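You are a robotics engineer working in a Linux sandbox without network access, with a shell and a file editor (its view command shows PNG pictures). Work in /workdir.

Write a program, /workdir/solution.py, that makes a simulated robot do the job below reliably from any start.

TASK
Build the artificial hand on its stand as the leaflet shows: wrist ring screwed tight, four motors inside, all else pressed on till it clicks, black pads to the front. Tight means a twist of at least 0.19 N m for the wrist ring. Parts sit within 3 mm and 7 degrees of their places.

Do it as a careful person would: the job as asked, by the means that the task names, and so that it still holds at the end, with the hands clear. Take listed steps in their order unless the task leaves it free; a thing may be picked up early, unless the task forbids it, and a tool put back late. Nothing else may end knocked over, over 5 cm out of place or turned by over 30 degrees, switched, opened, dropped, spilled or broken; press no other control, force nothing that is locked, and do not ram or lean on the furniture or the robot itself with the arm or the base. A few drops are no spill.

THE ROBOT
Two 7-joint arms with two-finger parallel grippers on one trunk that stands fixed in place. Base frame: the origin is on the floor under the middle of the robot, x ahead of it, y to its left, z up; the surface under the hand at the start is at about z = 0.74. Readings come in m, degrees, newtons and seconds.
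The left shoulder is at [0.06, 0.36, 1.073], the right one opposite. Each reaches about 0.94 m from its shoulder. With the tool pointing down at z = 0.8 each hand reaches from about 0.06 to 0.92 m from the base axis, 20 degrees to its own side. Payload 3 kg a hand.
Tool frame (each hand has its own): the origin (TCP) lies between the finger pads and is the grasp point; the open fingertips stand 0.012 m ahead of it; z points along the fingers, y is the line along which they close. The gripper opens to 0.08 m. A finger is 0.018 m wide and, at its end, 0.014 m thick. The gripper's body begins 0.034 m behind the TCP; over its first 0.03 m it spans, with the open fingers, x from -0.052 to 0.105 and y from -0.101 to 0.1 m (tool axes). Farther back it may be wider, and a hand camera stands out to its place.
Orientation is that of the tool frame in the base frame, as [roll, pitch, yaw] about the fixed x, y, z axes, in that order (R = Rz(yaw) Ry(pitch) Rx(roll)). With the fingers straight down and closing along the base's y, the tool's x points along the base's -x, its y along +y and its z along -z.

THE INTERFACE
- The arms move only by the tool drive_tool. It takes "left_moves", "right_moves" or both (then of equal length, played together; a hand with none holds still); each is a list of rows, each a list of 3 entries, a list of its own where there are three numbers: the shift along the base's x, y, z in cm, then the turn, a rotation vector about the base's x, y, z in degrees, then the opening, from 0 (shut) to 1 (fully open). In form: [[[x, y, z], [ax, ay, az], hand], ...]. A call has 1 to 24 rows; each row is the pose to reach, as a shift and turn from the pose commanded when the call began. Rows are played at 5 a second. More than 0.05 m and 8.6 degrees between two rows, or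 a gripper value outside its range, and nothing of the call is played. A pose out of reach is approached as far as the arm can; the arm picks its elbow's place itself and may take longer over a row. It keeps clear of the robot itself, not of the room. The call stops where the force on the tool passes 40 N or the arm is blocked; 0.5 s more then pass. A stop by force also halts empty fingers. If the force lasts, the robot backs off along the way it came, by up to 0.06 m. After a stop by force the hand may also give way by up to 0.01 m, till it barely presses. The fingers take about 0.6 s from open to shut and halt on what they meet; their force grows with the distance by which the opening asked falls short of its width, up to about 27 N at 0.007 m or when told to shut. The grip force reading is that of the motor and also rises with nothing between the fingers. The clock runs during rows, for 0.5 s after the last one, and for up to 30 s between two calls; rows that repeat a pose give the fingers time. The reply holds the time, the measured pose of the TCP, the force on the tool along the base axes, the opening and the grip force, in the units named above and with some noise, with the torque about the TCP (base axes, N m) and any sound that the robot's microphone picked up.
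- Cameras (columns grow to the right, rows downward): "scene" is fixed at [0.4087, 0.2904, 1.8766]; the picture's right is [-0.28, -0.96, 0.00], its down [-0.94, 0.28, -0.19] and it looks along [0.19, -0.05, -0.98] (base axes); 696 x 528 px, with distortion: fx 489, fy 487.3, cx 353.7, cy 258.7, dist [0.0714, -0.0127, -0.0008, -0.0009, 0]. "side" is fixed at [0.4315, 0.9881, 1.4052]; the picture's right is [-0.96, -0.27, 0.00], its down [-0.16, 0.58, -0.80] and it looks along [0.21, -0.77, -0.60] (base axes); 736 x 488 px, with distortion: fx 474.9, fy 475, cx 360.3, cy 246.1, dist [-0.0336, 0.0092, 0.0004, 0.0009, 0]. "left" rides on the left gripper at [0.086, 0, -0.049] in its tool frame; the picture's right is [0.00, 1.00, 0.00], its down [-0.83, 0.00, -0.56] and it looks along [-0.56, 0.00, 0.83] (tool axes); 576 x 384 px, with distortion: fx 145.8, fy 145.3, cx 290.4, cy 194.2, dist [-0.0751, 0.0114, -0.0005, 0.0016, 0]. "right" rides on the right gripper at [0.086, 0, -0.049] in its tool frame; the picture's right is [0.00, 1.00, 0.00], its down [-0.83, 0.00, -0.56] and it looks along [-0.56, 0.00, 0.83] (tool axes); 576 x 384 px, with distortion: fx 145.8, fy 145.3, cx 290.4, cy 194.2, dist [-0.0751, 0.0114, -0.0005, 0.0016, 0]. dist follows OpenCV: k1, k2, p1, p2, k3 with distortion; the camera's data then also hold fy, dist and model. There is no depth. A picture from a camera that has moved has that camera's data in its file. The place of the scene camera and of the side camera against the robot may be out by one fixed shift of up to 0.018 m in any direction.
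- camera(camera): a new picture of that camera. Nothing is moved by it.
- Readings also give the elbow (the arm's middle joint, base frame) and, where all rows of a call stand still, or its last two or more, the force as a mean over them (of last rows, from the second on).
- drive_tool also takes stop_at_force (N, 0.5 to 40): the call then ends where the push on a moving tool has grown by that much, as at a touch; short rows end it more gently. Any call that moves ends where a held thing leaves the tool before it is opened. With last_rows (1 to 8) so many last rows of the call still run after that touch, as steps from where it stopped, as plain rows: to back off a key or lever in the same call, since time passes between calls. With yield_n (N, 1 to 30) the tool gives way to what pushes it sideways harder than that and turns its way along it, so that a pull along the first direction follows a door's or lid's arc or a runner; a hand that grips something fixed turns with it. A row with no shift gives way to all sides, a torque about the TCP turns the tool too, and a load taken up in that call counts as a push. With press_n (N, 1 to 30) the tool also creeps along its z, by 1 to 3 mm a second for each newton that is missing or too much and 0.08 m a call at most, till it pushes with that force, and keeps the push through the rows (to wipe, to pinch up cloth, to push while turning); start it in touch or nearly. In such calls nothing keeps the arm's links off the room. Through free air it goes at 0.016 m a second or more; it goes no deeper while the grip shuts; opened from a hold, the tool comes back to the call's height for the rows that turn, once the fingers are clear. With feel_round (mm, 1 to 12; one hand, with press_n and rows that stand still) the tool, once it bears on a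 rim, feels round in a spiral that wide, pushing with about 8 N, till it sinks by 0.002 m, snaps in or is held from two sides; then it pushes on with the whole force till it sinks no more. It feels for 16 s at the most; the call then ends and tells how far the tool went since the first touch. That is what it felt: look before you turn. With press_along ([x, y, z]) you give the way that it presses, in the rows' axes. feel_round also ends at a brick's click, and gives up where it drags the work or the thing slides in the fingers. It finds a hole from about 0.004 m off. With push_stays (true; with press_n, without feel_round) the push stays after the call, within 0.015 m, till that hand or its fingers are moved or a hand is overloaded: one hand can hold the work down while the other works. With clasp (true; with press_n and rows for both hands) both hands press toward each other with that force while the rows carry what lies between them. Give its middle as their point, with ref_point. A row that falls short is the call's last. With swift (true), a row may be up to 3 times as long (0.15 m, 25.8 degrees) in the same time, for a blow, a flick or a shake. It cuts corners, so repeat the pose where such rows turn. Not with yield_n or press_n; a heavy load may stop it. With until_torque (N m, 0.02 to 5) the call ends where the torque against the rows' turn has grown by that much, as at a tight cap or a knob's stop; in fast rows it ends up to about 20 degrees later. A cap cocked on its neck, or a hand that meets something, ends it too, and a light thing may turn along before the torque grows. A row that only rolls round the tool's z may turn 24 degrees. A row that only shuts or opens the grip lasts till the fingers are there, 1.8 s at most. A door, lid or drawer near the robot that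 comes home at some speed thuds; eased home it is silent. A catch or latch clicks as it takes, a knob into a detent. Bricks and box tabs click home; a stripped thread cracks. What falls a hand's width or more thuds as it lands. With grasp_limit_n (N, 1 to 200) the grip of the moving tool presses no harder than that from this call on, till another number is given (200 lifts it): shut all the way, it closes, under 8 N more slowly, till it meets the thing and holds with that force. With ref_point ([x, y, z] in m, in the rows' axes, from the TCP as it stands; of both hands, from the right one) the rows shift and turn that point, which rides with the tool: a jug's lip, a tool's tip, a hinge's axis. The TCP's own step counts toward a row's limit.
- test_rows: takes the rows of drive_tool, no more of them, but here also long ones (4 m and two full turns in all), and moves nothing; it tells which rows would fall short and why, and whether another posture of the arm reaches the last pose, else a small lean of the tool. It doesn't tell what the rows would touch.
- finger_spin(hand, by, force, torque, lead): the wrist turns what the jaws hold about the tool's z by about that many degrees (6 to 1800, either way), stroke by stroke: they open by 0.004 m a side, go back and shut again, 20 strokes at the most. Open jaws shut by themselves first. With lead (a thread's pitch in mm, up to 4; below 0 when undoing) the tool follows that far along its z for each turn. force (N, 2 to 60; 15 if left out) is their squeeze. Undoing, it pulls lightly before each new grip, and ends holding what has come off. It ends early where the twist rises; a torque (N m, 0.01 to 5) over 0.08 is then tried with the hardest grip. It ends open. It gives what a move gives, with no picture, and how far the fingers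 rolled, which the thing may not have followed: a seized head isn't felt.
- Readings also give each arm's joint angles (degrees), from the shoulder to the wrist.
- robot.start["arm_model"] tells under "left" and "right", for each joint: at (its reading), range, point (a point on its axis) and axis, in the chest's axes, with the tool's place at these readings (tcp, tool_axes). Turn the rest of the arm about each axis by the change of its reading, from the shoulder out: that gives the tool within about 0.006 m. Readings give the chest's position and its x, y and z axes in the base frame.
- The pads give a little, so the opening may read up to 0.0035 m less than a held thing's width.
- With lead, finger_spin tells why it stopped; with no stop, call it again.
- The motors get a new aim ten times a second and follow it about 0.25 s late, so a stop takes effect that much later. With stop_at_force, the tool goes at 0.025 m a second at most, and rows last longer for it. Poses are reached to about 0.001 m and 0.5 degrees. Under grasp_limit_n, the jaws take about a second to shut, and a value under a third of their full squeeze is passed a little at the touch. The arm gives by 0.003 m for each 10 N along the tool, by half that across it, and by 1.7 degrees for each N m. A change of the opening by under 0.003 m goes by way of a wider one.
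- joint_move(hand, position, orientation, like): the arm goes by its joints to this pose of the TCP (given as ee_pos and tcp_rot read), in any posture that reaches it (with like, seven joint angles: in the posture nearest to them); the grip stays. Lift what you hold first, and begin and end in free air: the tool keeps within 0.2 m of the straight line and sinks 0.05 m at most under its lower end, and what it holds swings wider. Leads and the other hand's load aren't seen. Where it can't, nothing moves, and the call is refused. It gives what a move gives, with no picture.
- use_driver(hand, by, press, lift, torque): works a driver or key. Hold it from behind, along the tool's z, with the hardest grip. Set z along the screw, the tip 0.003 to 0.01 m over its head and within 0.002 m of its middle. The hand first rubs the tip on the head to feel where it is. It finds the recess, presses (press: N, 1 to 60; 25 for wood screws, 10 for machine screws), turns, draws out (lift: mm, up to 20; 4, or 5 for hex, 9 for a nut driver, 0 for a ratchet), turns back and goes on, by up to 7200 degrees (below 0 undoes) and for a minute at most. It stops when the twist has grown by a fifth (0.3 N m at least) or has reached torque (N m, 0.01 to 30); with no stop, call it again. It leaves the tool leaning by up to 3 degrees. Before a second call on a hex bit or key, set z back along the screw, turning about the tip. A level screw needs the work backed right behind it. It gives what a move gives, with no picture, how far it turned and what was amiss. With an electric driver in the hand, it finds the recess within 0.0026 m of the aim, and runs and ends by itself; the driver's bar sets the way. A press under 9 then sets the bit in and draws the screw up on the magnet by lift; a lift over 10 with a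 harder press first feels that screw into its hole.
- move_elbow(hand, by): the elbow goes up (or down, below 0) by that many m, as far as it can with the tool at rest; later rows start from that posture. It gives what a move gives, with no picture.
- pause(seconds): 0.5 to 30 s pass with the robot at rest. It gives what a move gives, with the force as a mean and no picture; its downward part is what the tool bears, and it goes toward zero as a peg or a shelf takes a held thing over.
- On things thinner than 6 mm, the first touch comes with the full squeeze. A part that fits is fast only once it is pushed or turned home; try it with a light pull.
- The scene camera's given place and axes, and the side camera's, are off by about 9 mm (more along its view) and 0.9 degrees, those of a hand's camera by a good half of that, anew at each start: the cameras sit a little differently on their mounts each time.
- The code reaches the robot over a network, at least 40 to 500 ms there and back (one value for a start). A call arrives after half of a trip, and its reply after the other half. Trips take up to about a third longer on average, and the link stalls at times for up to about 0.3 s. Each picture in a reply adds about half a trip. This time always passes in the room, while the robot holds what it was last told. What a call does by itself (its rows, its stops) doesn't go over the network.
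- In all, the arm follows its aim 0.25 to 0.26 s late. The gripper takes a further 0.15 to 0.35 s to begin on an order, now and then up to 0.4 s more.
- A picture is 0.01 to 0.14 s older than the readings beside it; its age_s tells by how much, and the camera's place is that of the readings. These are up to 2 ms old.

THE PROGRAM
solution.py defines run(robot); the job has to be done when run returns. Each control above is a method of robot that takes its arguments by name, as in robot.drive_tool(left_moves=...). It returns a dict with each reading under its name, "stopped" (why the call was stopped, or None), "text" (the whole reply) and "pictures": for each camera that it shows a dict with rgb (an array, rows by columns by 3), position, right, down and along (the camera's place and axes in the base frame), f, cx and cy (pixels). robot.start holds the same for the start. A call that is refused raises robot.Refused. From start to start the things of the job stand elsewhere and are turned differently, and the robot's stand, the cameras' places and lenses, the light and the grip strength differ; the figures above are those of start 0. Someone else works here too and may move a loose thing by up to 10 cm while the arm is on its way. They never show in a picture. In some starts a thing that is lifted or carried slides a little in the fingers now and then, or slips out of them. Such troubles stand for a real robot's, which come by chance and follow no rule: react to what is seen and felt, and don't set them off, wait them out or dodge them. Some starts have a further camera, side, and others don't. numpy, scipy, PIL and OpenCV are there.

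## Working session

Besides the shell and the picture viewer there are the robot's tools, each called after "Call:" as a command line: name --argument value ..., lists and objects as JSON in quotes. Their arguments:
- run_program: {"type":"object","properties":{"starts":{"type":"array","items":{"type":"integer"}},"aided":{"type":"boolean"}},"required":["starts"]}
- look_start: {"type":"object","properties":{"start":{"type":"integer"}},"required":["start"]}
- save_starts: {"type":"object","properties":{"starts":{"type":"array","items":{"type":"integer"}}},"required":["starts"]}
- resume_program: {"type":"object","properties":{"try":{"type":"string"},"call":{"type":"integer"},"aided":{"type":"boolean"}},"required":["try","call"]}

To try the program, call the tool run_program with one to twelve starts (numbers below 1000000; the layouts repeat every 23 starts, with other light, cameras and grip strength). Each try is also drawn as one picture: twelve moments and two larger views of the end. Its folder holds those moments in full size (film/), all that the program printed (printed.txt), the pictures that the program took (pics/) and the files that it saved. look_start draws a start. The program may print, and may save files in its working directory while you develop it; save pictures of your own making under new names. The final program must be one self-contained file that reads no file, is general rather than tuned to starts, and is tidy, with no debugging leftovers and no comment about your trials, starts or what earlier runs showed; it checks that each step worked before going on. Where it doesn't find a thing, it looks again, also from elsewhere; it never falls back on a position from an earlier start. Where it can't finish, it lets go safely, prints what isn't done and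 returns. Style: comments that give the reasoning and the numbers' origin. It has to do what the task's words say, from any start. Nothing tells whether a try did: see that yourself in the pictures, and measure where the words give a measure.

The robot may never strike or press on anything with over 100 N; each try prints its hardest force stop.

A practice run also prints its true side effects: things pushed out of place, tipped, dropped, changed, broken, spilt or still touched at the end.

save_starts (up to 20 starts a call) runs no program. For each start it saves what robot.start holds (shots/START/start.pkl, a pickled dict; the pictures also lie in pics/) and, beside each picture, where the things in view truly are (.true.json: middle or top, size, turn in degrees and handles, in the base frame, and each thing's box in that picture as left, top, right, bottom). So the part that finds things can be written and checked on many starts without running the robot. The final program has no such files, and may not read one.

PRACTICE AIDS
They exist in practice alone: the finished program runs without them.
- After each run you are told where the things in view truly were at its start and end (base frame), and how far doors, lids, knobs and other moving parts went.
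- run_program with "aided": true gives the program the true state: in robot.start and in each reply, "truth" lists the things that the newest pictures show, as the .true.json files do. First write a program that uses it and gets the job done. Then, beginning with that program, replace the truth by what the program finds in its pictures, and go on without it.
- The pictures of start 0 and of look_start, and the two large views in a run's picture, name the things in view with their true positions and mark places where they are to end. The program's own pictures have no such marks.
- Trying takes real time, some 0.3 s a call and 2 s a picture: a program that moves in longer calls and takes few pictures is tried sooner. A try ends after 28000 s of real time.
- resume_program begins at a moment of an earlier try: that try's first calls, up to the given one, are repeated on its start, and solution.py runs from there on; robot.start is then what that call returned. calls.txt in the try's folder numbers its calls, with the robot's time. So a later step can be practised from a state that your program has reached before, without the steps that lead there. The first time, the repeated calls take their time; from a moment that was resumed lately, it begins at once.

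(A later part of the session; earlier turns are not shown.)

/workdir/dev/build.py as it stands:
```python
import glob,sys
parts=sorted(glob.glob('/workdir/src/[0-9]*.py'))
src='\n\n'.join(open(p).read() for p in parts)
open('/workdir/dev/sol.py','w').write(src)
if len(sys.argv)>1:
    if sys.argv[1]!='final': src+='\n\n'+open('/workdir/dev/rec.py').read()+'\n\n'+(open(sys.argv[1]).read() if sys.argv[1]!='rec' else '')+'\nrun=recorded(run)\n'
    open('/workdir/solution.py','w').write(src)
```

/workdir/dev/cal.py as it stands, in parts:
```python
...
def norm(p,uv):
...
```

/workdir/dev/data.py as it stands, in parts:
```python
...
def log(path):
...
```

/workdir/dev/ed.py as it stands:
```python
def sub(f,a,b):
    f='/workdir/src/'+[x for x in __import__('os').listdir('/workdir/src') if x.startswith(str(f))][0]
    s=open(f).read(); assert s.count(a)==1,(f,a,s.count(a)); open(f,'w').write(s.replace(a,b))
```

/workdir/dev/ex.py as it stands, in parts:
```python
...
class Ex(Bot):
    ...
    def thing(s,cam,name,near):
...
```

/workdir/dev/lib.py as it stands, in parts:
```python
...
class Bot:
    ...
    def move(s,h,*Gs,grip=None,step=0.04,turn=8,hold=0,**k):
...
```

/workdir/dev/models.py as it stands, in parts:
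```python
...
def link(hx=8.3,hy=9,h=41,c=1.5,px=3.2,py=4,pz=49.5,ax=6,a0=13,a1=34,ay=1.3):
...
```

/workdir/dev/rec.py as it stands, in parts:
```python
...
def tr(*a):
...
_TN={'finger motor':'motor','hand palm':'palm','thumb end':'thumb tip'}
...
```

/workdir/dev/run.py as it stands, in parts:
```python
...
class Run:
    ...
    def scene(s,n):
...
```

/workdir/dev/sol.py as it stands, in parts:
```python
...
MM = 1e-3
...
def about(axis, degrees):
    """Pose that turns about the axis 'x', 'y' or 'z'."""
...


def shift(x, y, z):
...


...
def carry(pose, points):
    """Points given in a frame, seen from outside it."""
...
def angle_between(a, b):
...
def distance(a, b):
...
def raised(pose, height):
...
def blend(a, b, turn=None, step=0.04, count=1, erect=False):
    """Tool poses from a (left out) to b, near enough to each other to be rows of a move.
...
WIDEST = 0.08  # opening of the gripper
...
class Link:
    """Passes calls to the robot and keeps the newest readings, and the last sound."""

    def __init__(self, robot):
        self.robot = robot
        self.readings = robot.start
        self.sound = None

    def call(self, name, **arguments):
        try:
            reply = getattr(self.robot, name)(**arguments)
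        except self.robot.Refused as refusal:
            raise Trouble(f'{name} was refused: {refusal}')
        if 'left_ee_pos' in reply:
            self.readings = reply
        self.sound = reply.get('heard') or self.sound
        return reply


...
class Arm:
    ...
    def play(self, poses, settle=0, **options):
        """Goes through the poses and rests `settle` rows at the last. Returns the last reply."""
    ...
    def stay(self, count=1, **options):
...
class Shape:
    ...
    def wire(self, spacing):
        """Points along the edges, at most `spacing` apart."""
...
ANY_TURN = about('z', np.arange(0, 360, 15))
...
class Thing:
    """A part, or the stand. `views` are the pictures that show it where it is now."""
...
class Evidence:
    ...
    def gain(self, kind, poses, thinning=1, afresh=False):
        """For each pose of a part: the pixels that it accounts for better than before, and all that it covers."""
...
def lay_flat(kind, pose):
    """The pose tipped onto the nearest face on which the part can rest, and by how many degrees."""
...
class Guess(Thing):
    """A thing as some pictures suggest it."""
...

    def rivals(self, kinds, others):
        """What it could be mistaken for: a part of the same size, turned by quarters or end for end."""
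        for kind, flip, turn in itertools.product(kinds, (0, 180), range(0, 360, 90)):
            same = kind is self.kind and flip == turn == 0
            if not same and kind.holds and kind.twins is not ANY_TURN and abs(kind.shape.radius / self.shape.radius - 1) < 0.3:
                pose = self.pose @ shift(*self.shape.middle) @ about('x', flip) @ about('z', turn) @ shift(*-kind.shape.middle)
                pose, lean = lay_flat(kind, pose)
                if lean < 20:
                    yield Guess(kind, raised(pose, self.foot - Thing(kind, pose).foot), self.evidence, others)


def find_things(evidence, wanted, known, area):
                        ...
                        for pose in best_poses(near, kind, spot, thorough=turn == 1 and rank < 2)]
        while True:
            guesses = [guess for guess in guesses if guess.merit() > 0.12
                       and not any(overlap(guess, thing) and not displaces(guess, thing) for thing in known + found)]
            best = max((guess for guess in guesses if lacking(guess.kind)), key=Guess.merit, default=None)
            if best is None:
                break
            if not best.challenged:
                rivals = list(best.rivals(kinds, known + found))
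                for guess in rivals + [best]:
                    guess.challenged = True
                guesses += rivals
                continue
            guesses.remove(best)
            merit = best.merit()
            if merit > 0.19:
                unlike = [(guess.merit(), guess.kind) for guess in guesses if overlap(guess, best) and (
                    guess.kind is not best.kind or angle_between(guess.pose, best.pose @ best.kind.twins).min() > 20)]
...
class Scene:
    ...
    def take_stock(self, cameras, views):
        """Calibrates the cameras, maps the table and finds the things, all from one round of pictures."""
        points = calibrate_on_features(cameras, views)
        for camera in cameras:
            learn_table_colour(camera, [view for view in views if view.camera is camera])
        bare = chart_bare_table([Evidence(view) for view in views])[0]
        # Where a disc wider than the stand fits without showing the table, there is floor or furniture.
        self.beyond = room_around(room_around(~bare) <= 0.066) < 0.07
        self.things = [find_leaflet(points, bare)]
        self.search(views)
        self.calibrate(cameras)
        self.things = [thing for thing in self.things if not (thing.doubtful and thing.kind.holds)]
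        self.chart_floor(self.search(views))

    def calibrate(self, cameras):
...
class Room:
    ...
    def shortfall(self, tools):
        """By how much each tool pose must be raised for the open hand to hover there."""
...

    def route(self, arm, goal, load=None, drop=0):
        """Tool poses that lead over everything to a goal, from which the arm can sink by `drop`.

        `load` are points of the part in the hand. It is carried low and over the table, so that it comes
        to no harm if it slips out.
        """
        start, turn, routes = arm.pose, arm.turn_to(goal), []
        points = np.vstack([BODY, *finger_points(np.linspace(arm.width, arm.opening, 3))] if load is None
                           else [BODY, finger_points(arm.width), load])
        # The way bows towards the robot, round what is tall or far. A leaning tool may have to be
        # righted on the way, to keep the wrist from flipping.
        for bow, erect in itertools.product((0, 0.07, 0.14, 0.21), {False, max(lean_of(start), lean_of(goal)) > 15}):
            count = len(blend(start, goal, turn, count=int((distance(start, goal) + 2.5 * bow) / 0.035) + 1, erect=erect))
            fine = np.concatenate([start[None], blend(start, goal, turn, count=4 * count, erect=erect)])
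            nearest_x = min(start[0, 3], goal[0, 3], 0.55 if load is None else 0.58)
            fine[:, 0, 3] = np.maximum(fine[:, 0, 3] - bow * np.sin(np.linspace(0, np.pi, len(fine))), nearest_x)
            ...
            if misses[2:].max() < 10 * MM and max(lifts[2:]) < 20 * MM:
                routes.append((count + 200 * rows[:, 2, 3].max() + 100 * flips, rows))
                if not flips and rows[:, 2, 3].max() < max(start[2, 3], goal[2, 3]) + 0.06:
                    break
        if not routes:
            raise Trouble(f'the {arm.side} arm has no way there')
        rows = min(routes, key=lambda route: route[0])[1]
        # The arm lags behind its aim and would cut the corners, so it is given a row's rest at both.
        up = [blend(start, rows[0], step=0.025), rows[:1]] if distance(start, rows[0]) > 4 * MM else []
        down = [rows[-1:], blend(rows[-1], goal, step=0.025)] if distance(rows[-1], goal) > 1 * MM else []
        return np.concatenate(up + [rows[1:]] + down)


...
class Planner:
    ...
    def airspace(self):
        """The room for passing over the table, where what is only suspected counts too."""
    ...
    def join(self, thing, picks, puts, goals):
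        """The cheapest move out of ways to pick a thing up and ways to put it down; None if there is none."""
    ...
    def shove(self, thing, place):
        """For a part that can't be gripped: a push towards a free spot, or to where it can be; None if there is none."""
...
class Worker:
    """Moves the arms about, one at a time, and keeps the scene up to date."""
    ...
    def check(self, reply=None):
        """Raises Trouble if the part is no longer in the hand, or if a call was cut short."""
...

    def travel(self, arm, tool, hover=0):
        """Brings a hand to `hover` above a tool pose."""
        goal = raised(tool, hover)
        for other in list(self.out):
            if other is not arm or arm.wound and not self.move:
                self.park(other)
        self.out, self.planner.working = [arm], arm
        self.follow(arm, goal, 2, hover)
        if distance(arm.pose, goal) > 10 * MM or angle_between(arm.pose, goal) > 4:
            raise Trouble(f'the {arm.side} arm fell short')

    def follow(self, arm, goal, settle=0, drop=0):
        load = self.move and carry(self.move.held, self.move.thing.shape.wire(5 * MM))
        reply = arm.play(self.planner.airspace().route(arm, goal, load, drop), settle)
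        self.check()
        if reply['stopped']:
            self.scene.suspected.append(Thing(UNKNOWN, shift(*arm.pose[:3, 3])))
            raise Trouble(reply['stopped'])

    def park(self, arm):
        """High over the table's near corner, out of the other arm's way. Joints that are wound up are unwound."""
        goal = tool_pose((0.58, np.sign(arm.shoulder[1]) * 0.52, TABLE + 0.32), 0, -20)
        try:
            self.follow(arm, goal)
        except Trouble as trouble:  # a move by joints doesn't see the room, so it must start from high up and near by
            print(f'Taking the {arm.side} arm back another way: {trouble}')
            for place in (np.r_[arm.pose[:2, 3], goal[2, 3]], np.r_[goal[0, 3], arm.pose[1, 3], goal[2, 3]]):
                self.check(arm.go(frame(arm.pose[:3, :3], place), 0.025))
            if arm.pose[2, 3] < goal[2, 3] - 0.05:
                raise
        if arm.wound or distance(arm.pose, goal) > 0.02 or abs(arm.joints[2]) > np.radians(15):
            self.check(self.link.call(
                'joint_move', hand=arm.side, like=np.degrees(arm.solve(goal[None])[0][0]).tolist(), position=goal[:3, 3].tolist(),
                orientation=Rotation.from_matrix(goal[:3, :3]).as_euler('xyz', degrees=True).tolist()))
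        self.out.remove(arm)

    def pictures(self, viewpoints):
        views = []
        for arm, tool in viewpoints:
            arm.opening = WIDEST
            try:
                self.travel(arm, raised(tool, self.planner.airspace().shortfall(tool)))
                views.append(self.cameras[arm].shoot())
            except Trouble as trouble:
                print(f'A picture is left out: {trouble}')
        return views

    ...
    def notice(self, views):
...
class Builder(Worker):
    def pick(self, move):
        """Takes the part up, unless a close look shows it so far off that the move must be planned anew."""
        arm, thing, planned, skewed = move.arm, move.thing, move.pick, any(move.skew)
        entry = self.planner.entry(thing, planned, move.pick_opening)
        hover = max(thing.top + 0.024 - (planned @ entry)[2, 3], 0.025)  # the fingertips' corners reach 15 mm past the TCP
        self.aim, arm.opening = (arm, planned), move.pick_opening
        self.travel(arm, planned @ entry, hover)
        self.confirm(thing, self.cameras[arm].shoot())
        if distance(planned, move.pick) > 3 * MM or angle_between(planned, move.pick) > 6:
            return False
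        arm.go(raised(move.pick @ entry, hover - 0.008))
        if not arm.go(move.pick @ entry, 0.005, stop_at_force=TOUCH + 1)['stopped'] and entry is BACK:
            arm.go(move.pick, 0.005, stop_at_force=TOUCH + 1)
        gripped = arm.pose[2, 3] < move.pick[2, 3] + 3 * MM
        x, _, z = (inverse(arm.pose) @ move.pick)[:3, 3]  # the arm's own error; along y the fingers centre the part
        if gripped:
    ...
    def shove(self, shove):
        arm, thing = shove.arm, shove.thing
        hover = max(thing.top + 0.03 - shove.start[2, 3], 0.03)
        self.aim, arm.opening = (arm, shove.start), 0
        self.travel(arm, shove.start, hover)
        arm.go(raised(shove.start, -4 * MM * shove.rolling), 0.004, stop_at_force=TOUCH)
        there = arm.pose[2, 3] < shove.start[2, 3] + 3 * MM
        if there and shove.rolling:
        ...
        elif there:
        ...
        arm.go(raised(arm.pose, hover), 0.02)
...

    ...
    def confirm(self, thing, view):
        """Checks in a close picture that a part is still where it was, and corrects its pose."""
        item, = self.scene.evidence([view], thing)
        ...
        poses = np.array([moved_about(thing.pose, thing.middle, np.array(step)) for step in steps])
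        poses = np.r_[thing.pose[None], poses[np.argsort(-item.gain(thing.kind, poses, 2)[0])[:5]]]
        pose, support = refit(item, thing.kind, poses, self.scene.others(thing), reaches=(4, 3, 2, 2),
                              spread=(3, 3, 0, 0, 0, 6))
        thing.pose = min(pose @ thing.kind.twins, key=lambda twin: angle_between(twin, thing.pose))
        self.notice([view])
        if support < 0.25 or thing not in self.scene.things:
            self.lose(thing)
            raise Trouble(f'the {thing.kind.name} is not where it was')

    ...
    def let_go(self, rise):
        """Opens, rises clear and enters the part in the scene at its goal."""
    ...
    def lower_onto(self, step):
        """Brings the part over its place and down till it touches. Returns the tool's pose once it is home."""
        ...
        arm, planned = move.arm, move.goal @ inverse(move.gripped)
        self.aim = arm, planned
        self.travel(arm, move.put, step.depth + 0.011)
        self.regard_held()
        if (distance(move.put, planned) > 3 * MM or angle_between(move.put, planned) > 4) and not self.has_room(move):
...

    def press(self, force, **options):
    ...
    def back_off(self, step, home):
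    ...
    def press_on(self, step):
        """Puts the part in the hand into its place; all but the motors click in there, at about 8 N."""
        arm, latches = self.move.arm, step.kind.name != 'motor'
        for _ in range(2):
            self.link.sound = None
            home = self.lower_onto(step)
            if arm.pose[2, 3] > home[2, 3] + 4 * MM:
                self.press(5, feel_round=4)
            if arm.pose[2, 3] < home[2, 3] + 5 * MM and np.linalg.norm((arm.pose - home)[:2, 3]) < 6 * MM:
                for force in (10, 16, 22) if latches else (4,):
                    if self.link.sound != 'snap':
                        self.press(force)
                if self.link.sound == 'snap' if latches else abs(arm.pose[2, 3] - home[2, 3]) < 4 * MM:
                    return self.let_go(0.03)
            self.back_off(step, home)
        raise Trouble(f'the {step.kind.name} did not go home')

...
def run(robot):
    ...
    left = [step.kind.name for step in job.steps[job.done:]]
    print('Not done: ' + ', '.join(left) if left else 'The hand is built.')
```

```bash
cd /workdir/dev; python - <<'E'
from ed import sub
# all parts anew after the calibration
sub(55,'''        self.calibrate(cameras)
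        self.things = [thing for thing in self.things if not (thing.doubtful and thing.kind.holds)]
''','''        self.calibrate(cameras)
        # Telling a part's front from its back takes the finer calibration, so the parts are found anew.
        self.things = [thing for thing in self.things if not thing.kind.holds]
''')
sub(50,'''    def rivals(self, kinds, others):
        """What it could be mistaken for: a part of the same size, turned by quarters or end for end."""
        for kind, flip, turn in itertools.product(kinds, (0, 180), range(0, 360, 90)):
            same = kind is self.kind and flip == turn == 0
            if not same and kind.holds and kind.twins is not ANY_TURN and abs(kind.shape.radius / self.shape.radius - 1) < 0.3:
                pose = self.pose @ shift(*self.shape.middle) @ about('x', flip) @ about('z', turn) @ shift(*-kind.shape.middle)
                pose, lean = lay_flat(kind, pose)
                if lean < 20:
                    yield Guess(kind, raised(pose, self.foot - Thing(kind, pose).foot), self.evidence, others)
''','''
def look_alikes(thing, kind):
    """The poses in which a part of some kind could be mistaken for a thing: turned by quarters or end for end."""
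    if kind.holds and kind.twins is not ANY_TURN and abs(kind.shape.radius / thing.shape.radius - 1) < 0.3:
        for flip, turn in itertools.product((0, 180), range(0, 360, 90)):
            pose = thing.pose @ shift(*thing.shape.middle) @ about('x', flip) @ about('z', turn) @ shift(*-kind.shape.middle)
            pose, lean = lay_flat(kind, pose)
            if lean < 20 and (kind is not thing.kind or flip or turn):
                yield raised(pose, thing.foot - Thing(kind, pose).foot)
''')
sub(50,'''                rivals = list(best.rivals(kinds, known + found))
''','''                rivals = [Guess(kind, pose, best.evidence, known + found) for kind in kinds for pose in look_alikes(best, kind)]
''')
sub(70,'''        """Checks in a close picture that a part is still where it was, and corrects its pose."""''','''        """Checks in a close picture that a part is still where it was and faces that way, and corrects its pose."""''')
sub(70,'''        poses = np.r_[thing.pose[None], poses[np.argsort(-item.gain(thing.kind, poses, 2)[0])[:5]]]
''','''        poses = [thing.pose, *poses[np.argsort(-item.gain(thing.kind, poses, 2)[0])[:5]], *look_alikes(thing, thing.kind)]
''')
sub(70,'''        thing.pose = min(pose @ thing.kind.twins, key=lambda twin: angle_between(twin, thing.pose))
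        self.notice([view])
        if support < 0.25 or thing not in self.scene.things:
''','''        before, thing.pose = thing.pose, min(pose @ thing.kind.twins, key=lambda twin: angle_between(twin, thing.pose))
        self.notice([view])
        if support < 0.25 or angle_between(before, thing.pose) > 45 or thing not in self.scene.things:
''')
# sounds
sub(20,'''    """Passes calls to the robot and keeps the newest readings, and the last sound."""''','''    """Passes calls to the robot, and keeps the newest readings and all that was heard."""''')
sub(20,'''        self.sound = None
''','''        self.sounds = []
''')
sub(20,'''        self.sound = reply.get('heard') or self.sound
''','''        self.sounds += [sound for sound in ('snap', 'pop') if sound in (reply.get('heard') or '')]
''')
sub(70,'''        arm, latches = self.move.arm, step.kind.name != 'motor'
        for _ in range(2):
            self.link.sound = None
            home = self.lower_onto(step)
            if arm.pose[2, 3] > home[2, 3] + 4 * MM:
                self.press(5, feel_round=4)
            if arm.pose[2, 3] < home[2, 3] + 5 * MM and np.linalg.norm((arm.pose - home)[:2, 3]) < 6 * MM:
                for force in (10, 16, 22) if latches else (4,):
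                    if self.link.sound != 'snap':
                        self.press(force)
                if self.link.sound == 'snap' if latches else abs(arm.pose[2, 3] - home[2, 3]) < 4 * MM:
                    return self.let_go(0.03)
            self.back_off(step, home)
''','''        def clicked():
            return latches and 'snap' in self.link.sounds[heard:]

        arm, latches, heard = self.move.arm, step.kind.name != 'motor', len(self.link.sounds)
        for _ in range(2):
            home = self.lower_onto(step)
            if not clicked() and arm.pose[2, 3] > home[2, 3] + 4 * MM:
                self.press(5, feel_round=4)
            seated = arm.pose[2, 3] < home[2, 3] + 5 * MM and np.linalg.norm((arm.pose - home)[:2, 3]) < 6 * MM
            for force in (10, 16, 22) if latches else (4,):
                if seated and not clicked():
                    self.press(force)
            if clicked() or seated and not latches and abs(arm.pose[2, 3] - home[2, 3]) < 4 * MM:
                return self.let_go(0.03)
            self.back_off(step, home)
''')
sub(70,'''    print('Not done: ' + ', '.join(left) if left else 'The hand is built.')''','''    print('Not done: ' + ', '.join(left) if left else 'Every part is fitted.')
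    if 'pop' in job.link.sounds:
        print('A part was heard to come loose after it had clicked in.')''')
# opening
sub(60,'''    def route(self, arm, goal, load=None, drop=0):
        """Tool poses that lead over everything to a goal, from which the arm can sink by `drop`.

        `load` are points of the part in the hand. It is carried low and over the table, so that it comes
        to no harm if it slips out.
        """''','''    def route(self, arm, goal, opening, load=None, drop=0):
        """Tool poses that lead straight up, and those that lead on over everything to a goal.

        On the second leg the fingers go to `opening`; at its end the arm must be able to sink by `drop`.
        `load` are points of the part in the hand. It is carried low and over the table, so that it comes
        to no harm if it slips out.
        """''')
sub(60,"np.linspace(arm.width, arm.opening, 3)","np.linspace(arm.width, opening, 3)")
sub(60,'''        up = [blend(start, rows[0], step=0.025), rows[:1]] if distance(start, rows[0]) > 4 * MM else []
''','''        up = [blend(start, rows[0], step=0.025), rows[:1]] if distance(start, rows[0]) > 4 * MM else [rows[:0]]
''')
sub(60,"return np.concatenate(up + [rows[1:]] + down)","return np.concatenate(up), np.concatenate([rows[1:]] + down)")
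sub(70,'''    def travel(self, arm, tool, hover=0):
        """Brings a hand to `hover` above a tool pose."""''','''    def travel(self, arm, tool, hover, opening=0):
        """Brings a hand to `hover` above a tool pose."""''')
sub(70,"self.follow(arm, goal, 2, hover)","self.follow(arm, goal, opening, 2, hover)")
sub(70,'''    def follow(self, arm, goal, settle=0, drop=0):
        load = self.move and carry(self.move.held, self.move.thing.shape.wire(5 * MM))
        reply = arm.play(self.planner.airspace().route(arm, goal, load, drop), settle)
''','''    def follow(self, arm, goal, opening, settle=0, drop=0):
        load = self.move and carry(self.move.held, self.move.thing.shape.wire(5 * MM))
        up, onward = self.planner.airspace().route(arm, goal, opening, load, drop)
        if len(up) and opening != arm.opening:  # the fingers may still be among the parts
            self.check(arm.play(up[:-1]))
            up = up[:0]
        arm.opening = opening
        reply = arm.play(np.concatenate([up, onward]), settle)
''')
sub(70,"            self.follow(arm, goal)","            self.follow(arm, goal, arm.opening)")
sub(70,'''            arm.opening = WIDEST
            try:
                self.travel(arm, raised(tool, self.planner.airspace().shortfall(tool)))
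''','''            try:
                self.travel(arm, raised(tool, self.planner.airspace().shortfall(tool)), 0, WIDEST)
''')
sub(70,'''        self.aim, arm.opening = (arm, planned), move.pick_opening
        self.travel(arm, planned @ entry, hover)
''','''        self.aim = arm, planned
        self.travel(arm, planned @ entry, hover, move.pick_opening)
''')
sub(70,'''        self.aim, arm.opening = (arm, shove.start), 0
''','''        self.aim = arm, shove.start
''')
E
grep -n "link.sound\b\|arm.opening" ../src/*.py; cat > dropper.py <<'E'
# dev only: lets go of parts in mid-carry, to exercise the recovery
_D={'rng':None,'row':None,'seen':{}}
_P={'palm':0.85,'knuckle bar':0.6,'wrist ring':0.4,'battery':0.5,'thumb link':0.5,'thumb tip':0.5,'motor':0.25,'finger link':0.25,'fingertip':0.25}
_follow=Worker.follow
def _dropping(s,arm,goal,opening,settle=0,drop=0):
    if _D['rng'] is None: _D['rng']=np.random.default_rng(int(s.link.robot.start['pictures']['left']['rgb'].sum()))
    m=s.move; rng=_D['rng']
    if m and id(m.thing) not in _D['seen'] and (m.thing.kind.name,s.done) not in _D['seen']:
        _D['seen'][m.thing.kind.name,s.done]=1
        if rng.random()<_P[m.thing.kind.name]:
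            poses=np.concatenate(s.planner.airspace().route(arm,goal,opening,carry(m.held,m.thing.shape.wire(5*MM))))
            i=int(rng.integers(0,len(poses)+1)); poses=np.concatenate([poses]+[poses[-1:]]*6)[:i+6]
            if len(poses)>22: arm.play(poses[:-22]); poses=poses[-22:]; i=16
            rows=arm.rows(poses)
            for r in rows[max(i-1,0):i+3]: r[2]=min((m.width+0.014)/WIDEST,1)
            s.link.call('drive_tool',**{arm.side+'_moves':rows}); arm.stay()
            tr('DROP',m.thing.kind.name,'at',poses[i][:3,3].round(3),[(t['centre'],t['yaw'],t['tilt']) for t in sorted(_S['truth'],key=lambda t:np.linalg.norm(t['centre']-poses[i][:3,3])) if _TN.get(t['name'],t['name'])==m.thing.kind.name and t['centre'][2]<0.8][:1])
            return s.check()
    _follow(s,arm,goal,opening,settle,drop)
Worker.follow=_dropping
E
python build.py; grep -h "heard" -r ../runs/030_start5[28]/printed.txt | head -3; python - <<'E'
import pickle,glob,collections
c=collections.Counter()
for d in glob.glob('/workdir/runs/0[23]*/log.pkl'):
    f=open(d,'rb')
    while True:
        try: n,k,r=pickle.load(f)
        except Exception: break
        if 'heard' in r: c[repr(r['heard'])]+=1
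print(c)
E
cat data.py | head -60
```

```text
../src/70_job.py:58:        if len(up) and opening != arm.opening:  # the fingers may still be among the parts
../src/70_job.py:61:        arm.opening = opening
../src/70_job.py:72:            self.follow(arm, goal, arm.opening)
Counter({"'snap'": 282, "'pop'": 25, "'thud'": 2})
import sys,glob,pickle; sys.path.insert(0,'/workdir/dev')
import numpy as np, cv2
from sheet import sheet
def log(path):
    out=[]
    with open(path if path.endswith('.pkl') else path+'/log.pkl','rb') as f:
        while True:
            try:
                out.append(pickle.load(f))
                for p in (out[-1][2].get('pictures') or {}).values():
                    if p['rgb'].ndim<3: p['rgb']=cv2.imdecode(p['rgb'],1)
            except (EOFError,pickle.UnpicklingError): return out
import sol, time
from sol import *
np.set_printoptions(precision=4,suppress=True,linewidth=200)
RUNS={int(p.split('start')[-1]):p for p in sorted(glob.glob('/workdir/runs/01[789]_start*'))}
class Replay:
    class Refused(Exception): pass
    def __init__(s,L): s.L=L; s.start=L[0][2]; s.i=1
    def camera(s,camera): return s.L[s.i][2]
def survey(st):
    L=log(RUNS[st]); R=Replay(L); link=Link(R); arms={s:Arm(link,s) for s in('left','right')}; cams={s:Camera(a) for s,a in arms.items()}; V=[]; truth=None
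    for i,(n,k,r) in enumerate(L):
        if 'left_ee_pos' in r: link.readings=r
        if n=='camera' and k['camera'] in cams: R.i=i; V.append(cams[k['camera']].shoot())
        if n=='camera' and k['camera']=='scene': truth=r['truth']
    return link,arms,cams,V,truth
def vec(M): return np.round(np.r_[M[:3,3]*1e3,np.degrees(rotation_vector(M[:3,:3]))],2)
SH={'finger motor':MOTOR,'wrist ring':RING,'hand palm':PALM,'knuckle bar':BAR,'finger link':LINK,'fingertip':TIP,'thumb link':THUMB_LINK}
def calibrated(st):
    link,arms,cams,V,truth=survey(st); c=pickle.load(open('/workdir/dev/cal.pkl','rb'))[st]
    for cam,e in zip(cams.values(),c['err']): cam.error=e
    return link,arms,cams,V,truth,c
def scatter(sets,xr,yr,size=480,tag=''):
    im=np.full((size,size,3),255,np.uint8)
    for x in np.linspace(*xr,8)[1:-1]: u=int((x-xr[0])/(xr[1]-xr[0])*size); im[:,u]=225; cv2.putText(im,'%.2f'%x,(u-14,size-4),0,0.35,(0,0,0),1)
    for y in np.linspace(*yr,8)[1:-1]: v=int((yr[1]-y)/(yr[1]-yr[0])*size); im[v]=225; cv2.putText(im,'%.2f'%y,(2,v),0,0.35,(0,0,0),1)
    for x,y,c in sets:
        u=((x-xr[0])/(xr[1]-xr[0])*size).astype(int); v=((yr[1]-y)/(yr[1]-yr[0])*size).astype(int); ok=(u>=0)&(v>=0)&(u<size)&(v<size); im[v[ok],u[ok]]=c
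    cv2.putText(im,tag,(50,14),0,0.5,(0,0,0),1); return im
def overlay(view,items,centre=None,size=200,radius=None,dots=True):
    "items: (shape,pose)"
    sh,P=items[0] if items else (None,None); c=carry(P,sh.middle[None])[0] if centre is None else np.array(centre); r=radius or sh.radius*1.25
    eye=view.pose[:3,3]; z=unit(c-eye); x=unit(np.cross(z,[0,0,1.]) if abs(z[2])<0.995 else -view.pose[:3,0]); y=np.cross(z,x); g=np.linspace(-r,r,size)
    X=c+g[None,:,None]*x+g[:,None,None]*y; uv=view.camera.project(carry(inverse(view.pose),X)).astype(np.float32)
    im=cv2.remap(view.rgb,uv[...,0],uv[...,1],cv2.INTER_CUBIC); im=np.clip(255*(im/255.)**0.7,0,255).astype(np.uint8)
    for sh,P in items if dots else ():
        pts=carry(P,sh.outline(carry(inverse(P),eye[None])[0],r/22)[0]); d=pts-eye; q=eye+d*(np.linalg.norm(c-eye)/(d@z))[:,None]-c
        for u,v in zip((q@x/r+1)*(size-1)/2,(q@y/r+1)*(size-1)/2): cv2.circle(im,(int(u*8),int(v*8)),5,(0,255,0),-1,cv2.LINE_AA,3)
    return im
```

```bash
cd /workdir; ls; ls dev src runs | head -120; wc -l src/*
```

```text
dev
pics
runs
shots
solution.py
src
src_v1
src_v2
src_v3
start0
v
dev:
__pycache__
bench.py
build.py
cache
cache_old
cal.pkl
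cal.py
calls.py
col.pkl
cont.py
data.py
det.log
det.py
dropper.py
drops.py
e.py
ed.py
elbowtest.py
ex.py
fail.pkl
fails.txt
fit2.py
fitall.py
fitshape.py
geo.py
held.pkl
held.py
k1.log
k2.log
k3.log
k4.log
kin.py
lib.py
load.py
models.py
mon.log
rec.py
replay.py
rows.py
run.py
sheet.py
show.py
slides.py
sol.py
survey.py
t.py
t2.py
tr.sh
turns.py
x0left.npy
x0right.npy
x3left.npy
x3right.npy

runs:
017_start1
017_start2
018_start0
018_start10
018_start11
018_start12
018_start3
018_start4
018_start5
018_start6
018_start7
018_start8
018_start9
019_start13
019_start14
019_start15
019_start16
019_start17
019_start18
019_start19
019_start20
019_start21
019_start22
020_start2
021_start2
022_start2
023_start27
023_start28
023_start33
024_start15
025_start13
026_start26
026_start29
026_start32
026_start36
026_start38
026_start40
026_start41
026_start46
027_start24
027_start26
027_start30
027_start38
027_start40
027_start46
028_start26
028_start31
028_start34
028_start35
028_start37
028_start39
029_start0
030_start52
030_start54
030_start57
030_start58
030_start60
030_start61

src:
00_head.py
10_geometry.py
20_arm.py
30_shapes.py
    16 src/00_head.py
   114 src/10_geometry.py
   175 src/20_arm.py
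   182 src/30_shapes.py
   263 src/40_views.py
   146 src/45_kinds.py
   331 src/50_finding.py
   152 src/55_scene.py
   411 src/60_planning.py
   534 src/70_job.py
  2324 total
```

```bash
cd /workdir; cat src/00_head.py src/10_geometry.py src/20_arm.py
```

```text
"""Builds the artificial hand on its stand, in the order of the leaflet.

Lengths are in metres and angles in degrees, but shapes are written in millimetres.
"""
import functools
import itertools

import cv2
import numpy as np
from scipy import ndimage
from scipy.optimize import least_squares
from scipy.spatial import ConvexHull
from scipy.spatial.transform import Rotation

TABLE = 0.74  # height of the table top, from the robot's description
MM = 1e-3
# ------------------------------------------------------------------------------------------
# Frames. A pose is a 4 x 4 matrix; most helpers also take stacks of them.
# ------------------------------------------------------------------------------------------

def rotation(vector):
    """Rotation matrices of rotation vectors given in radians."""
    vector = np.array(vector, float)
    return Rotation.from_rotvec(vector.reshape(-1, 3)).as_matrix().reshape(vector.shape + (3,))


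def rotation_vector(matrix):
    matrix = np.array(matrix, float)
    return Rotation.from_matrix(matrix.reshape(-1, 3, 3)).as_rotvec().reshape(matrix.shape[:-1])


def frame(turn=np.eye(3), place=(0, 0, 0)):
    turn, place = np.asarray(turn, float), np.asarray(place, float)
    pose = np.zeros(np.broadcast_shapes(turn.shape[:-2], place.shape[:-1]) + (4, 4))
    pose[..., :3, :3], pose[..., :3, 3], pose[..., 3, 3] = turn, place, 1
    return pose


def about(axis, degrees):
    """Pose that turns about the axis 'x', 'y' or 'z'."""
    return frame(rotation(np.radians(degrees)[..., None] * np.eye(3)['xyz'.index(axis)]))


def shift(x, y, z):
    return frame(place=(x, y, z))


def offset(x, y, z):
    """Pose that shifts by millimetres."""
    return shift(x * MM, y * MM, z * MM)


def nudge(step):
    """Pose of a small step: a shift and a rotation vector."""
    return frame(rotation(step[3:]), step[:3])


def inverse(pose):
    return np.linalg.inv(pose)


def carry(pose, points):
    """Points given in a frame, seen from outside it."""
    return points @ np.swapaxes(pose[..., :3, :3], -1, -2) + pose[..., None, :3, 3]


def unit(vectors):
    return vectors / np.maximum(np.linalg.norm(vectors, axis=-1, keepdims=True), 1e-12)


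def square_up(matrix):
    """The rotation nearest to a matrix of rounded axes."""
    u, _, vt = np.linalg.svd(matrix)
    return u @ vt


def wrap(degrees):
    return (degrees + 180) % 360 - 180


def angle_between(a, b):
    return np.degrees(np.linalg.norm(rotation_vector(np.swapaxes(a, -1, -2)[..., :3, :3] @ b[..., :3, :3]), axis=-1))


def distance(a, b):
    return np.linalg.norm(a[..., :3, 3] - b[..., :3, 3], axis=-1)


def raised(pose, height):
    return shift(0, 0, height) @ pose


DOWN = about('y', 180)  # fingers straight down, closing along the base's y


def tool_pose(place, heading, tilt=0):
    """Tool pointing down; its camera looks towards `heading`, and `tilt` leans the fingers that way."""
    return shift(*place) @ about('z', heading) @ about('y', -tilt) @ DOWN


def lean_of(tools):
    """Degrees from straight down."""
    return np.degrees(np.arccos(np.clip(-tools[..., 2, 2], -1, 1)))


def lean_and_heading(pose):
    """Splits a tool's orientation into its lean from straight down (a rotation vector) and its heading."""
    z = pose[..., :3, 2]
    axis = np.stack([z[..., 1], -z[..., 0], 0 * z[..., 0]], -1)
    lean = unit(axis) * np.arccos(np.clip(-z[..., 2:], -1, 1))
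    upright = rotation(-lean) @ pose[..., :3, :3]
    return lean, np.degrees(np.arctan2(-upright[..., 1, 0], -upright[..., 0, 0]))


def blend(a, b, turn=None, step=0.04, count=1, erect=False):
    """Tool poses from a (left out) to b, near enough to each other to be rows of a move.

    The heading changes by `turn`, which may be the long way round; else by the least amount.
    With `erect`, the tool points straight down half way.
    """
    (lean_a, heading_a), (lean_b, heading_b) = lean_and_heading(a), lean_and_heading(b)
    if turn is None:
        turn = wrap(heading_b - heading_a)
    angle = np.hypot(turn, 2 * max(lean_of(a), lean_of(b)) if erect else np.degrees(np.linalg.norm(lean_b - lean_a)))
    count = max(count, int(np.ceil(max(distance(a, b) / step, angle / 7.5))))  # rows may turn 8.6 degrees
    t = np.arange(1, count + 1)[:, None] / count
    leans = np.maximum(1 - 2 * t, 0) * lean_a + np.maximum(2 * t - 1, 0) * lean_b if erect else (1 - t) * lean_a + t * lean_b
    poses = frame(rotation(leans)) @ about('z', heading_a + t[:, 0] * turn) @ DOWN
    poses[:, :3, 3] = a[:3, 3] + t * (b - a)[:3, 3]
    return poses
# ------------------------------------------------------------------------------------------
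# The arms
# ------------------------------------------------------------------------------------------

WIDEST = 0.08  # opening of the gripper


class Trouble(Exception):
    """A step didn't go as meant. The job looks again and tries once more."""


class Link:
    """Passes calls to the robot, and keeps the newest readings and all that was heard."""

    def __init__(self, robot):
        self.robot = robot
        self.readings = robot.start
        self.sounds = []

    def call(self, name, **arguments):
        try:
            reply = getattr(self.robot, name)(**arguments)
        except self.robot.Refused as refusal:
            raise Trouble(f'{name} was refused: {refusal}')
        if 'left_ee_pos' in reply:
            self.readings = reply
        self.sounds += [sound for sound in ('snap', 'pop') if sound in (reply.get('heard') or '')]
        return reply


def flipped(joints):
    """Whether the forearm has rolled over, with the hand bent the other way; then the wrist's joints soon run out."""
    return np.abs(joints[..., 4]) > np.radians(np.where(joints[..., 5] < 0, 90, 125))


class Arm:
    """One arm: its readings, its kinematics and its moves."""

    def __init__(self, link, side):
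        self.link, self.side = link, side
        start = link.robot.start
        model = start['arm_model'][side]
        chest = frame(square_up(np.array(start['chest axes']).T), start['chest position'])
        self.zero = np.radians(model['at'])
        self.limits = np.radians(model['range'])
        self.points = carry(chest, np.array(model['point']))
        self.axes = unit(np.array(model['axis']) @ chest[:3, :3].T)
        self.tool = chest @ frame(square_up(np.array(model['tool_axes']).T), model['tcp'])
        self.shoulder = self.points[0]
        self.opening = WIDEST  # what the fingers were last told

    def read(self, name):
        return self.link.readings[f'{self.side}_{name}']

    @property
    def pose(self):
        return frame(Rotation.from_euler('xyz', self.read('tcp_rot'), degrees=True).as_matrix(), self.read('ee_pos'))

    @property
    def joints(self):
        return np.radians(self.read('joint angles'))

    @property
    def width(self):
        return self.read('width')

    @property
    def push(self):
        """The force with which the hand bears down."""
        return self.link.readings.get(f'{self.side}_mean force', self.read('ft_force'))[2]

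    @property
    def wound(self):
        """Whether the shoulder or the wrist has flipped, the elbow has drifted aside, or another joint is at its end."""
        return (flipped(self.joints) or (np.abs(self.joints[[0, 2]]) > np.radians([95, 38])).any()
                or np.delete(np.abs(self.limits - self.joints[:, None]), 3, 0).min() < np.radians(2))

    def chain(self, joints):
        """For each row of joint angles: the tool's pose, and a point and the axis of every joint."""
        pose, points, axes = frame(place=np.zeros((len(joints), 3))), [], []
        for i in range(7):
            points.append(carry(pose, self.points[i:i + 1])[:, 0])
            axes.append(pose[:, :3, :3] @ self.axes[i])
            turn = rotation((joints[:, i] - self.zero[i])[:, None] * self.axes[i])
            pose = pose @ frame(turn, self.points[i] - turn @ self.points[i])
        return pose @ self.tool, np.stack(points, 1), np.stack(axes, 1)

    def stretch(self, goals):
        """Distance from the shoulder to the wrist, which is 0.719 m with the elbow at its stop.

        By the arm model the wrist lies 0.207 m behind the TCP and 0.088 m off the tool's axis.
        """
        span = goals[..., :3, 3] - 0.207 * goals[..., :3, 2] - self.shoulder
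        along = (span * goals[..., :3, 2]).sum(-1)
        return np.hypot(along, np.sqrt(np.maximum((span ** 2).sum(-1) - along ** 2, 0)) - 0.088)

    def correction(self, joints, goals, free=np.ones(7)):
        """The least change of the free joints that leads towards tool poses, and how far off these are.

        A turn counts as the way that it makes on a lever of 0.3 m.
        """
        pose, points, axes = self.chain(joints)
        turn = rotation_vector(goals[:, :3, :3] @ np.swapaxes(pose[:, :3, :3], 1, 2))
        error = np.concatenate([(goals - pose)[:, :3, 3], 0.3 * turn], 1)
        rates = np.concatenate([np.cross(axes, pose[:, None, :3, 3] - points), 0.3 * axes], 2) * free[:, None]
        step = (rates @ np.linalg.solve(np.swapaxes(rates, 1, 2) @ rates + 1e-4 * np.eye(6), error[..., None]))[..., 0]
        return step / np.maximum(1, np.abs(step).max(1, keepdims=True) / 0.35), np.linalg.norm(error, axis=1)

    def track(self, poses):
        """The joint angles that the arm will take as it goes through tool poses, and how far it will miss each."""
        joints, passed, misses = self.joints[None], [], []
        for pose in poses:
            for _ in range(8):
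                step, miss = self.correction(joints, pose[None])
                joints = np.clip(joints + step, *self.limits.T)
                if miss < 2 * MM:
                    break
            passed.append(joints)
            misses.append(miss)
        return np.vstack(passed), np.hstack(misses)

    def solve(self, goals):
        """Joint angles for tool poses, with the elbow up, and which of the poses they reach."""
        def bearing(poses):
            span = poses[..., :3, 3] - 0.2 * poses[..., :3, 2] - self.shoulder
            return np.arctan2(span[..., 1], span[..., 0])

        def twist(poses):
            return np.radians(lean_and_heading(poses)[1]) - bearing(poses)

        joints = np.tile(self.zero, (len(goals), 1))
        joints[:, 0] += np.sign(self.axes[0, 2]) * (bearing(goals) - bearing(self.tool))
        joints[:, [2, 4]] = 0
        roll = self.zero[6] + np.sign(self.axes[6, 2]) * (twist(goals) - twist(self.tool))
        middle = self.limits[6].mean()
        joints[:, 6] = middle + np.radians(wrap(np.degrees(roll - middle)))
        free = np.array([1, 1, 0, 1, 1, 1, 1])  # the third joint would swing the elbow aside
        margin = np.radians([5, 3, 5, 5, 10, 10, 12])  # the arm's own choice of posture differs a little
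        for _ in range(25):
            step, miss = self.correction(joints, goals, free)
            joints = np.clip(joints + step, self.limits[:, 0] + margin, self.limits[:, 1] - margin)
        return joints, (miss < 1 * MM) & ~flipped(joints)

    def turn_to(self, goal):
        """The change of heading that leads to a pose without winding the last joint past its stop."""
        turn = wrap(lean_and_heading(goal)[1] - lean_and_heading(self.pose)[1])
        roll = np.sign(self.axes[6, 2]) * np.degrees(self.solve(goal[None])[0][0, 6] - self.joints[6])
        return turn + 360 * round((roll - turn) / 360)

    def rows(self, poses):
        """Rows counted from the measured pose, which takes out the arm's steady error of about 1 mm."""
        now = self.pose
        turns = np.degrees(rotation_vector(poses[:, :3, :3] @ now[:3, :3].T))
        return [[(100 * (pose - now)[:3, 3]).tolist(), turn.tolist(), self.opening / WIDEST]
                for pose, turn in zip(poses, turns)]

    def play(self, poses, settle=0, **options):
        """Goes through the poses and rests `settle` rows at the last. Returns the last reply."""
        poses = np.concatenate([poses] + [poses[-1:]] * settle)
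        for part in np.array_split(poses, -(-len(poses) // 22)):  # 22 rows turn less than 180 degrees
            reply = self.link.call('drive_tool', **{f'{self.side}_moves': self.rows(part)}, **options)
            if reply['stopped']:
                break
        return reply

    def go(self, goal, step=0.04, settle=0, **options):
        return self.play(blend(self.pose, goal, step=step), settle, **options)

    def stay(self, count=1, **options):
        rows = [[[0, 0, 0], [0, 0, 0], self.opening / WIDEST]] * count
        return self.link.call('drive_tool', **{f'{self.side}_moves': rows}, **options)

    def set_fingers(self, opening):
        self.opening = min(opening, WIDEST)
        return self.stay()
```

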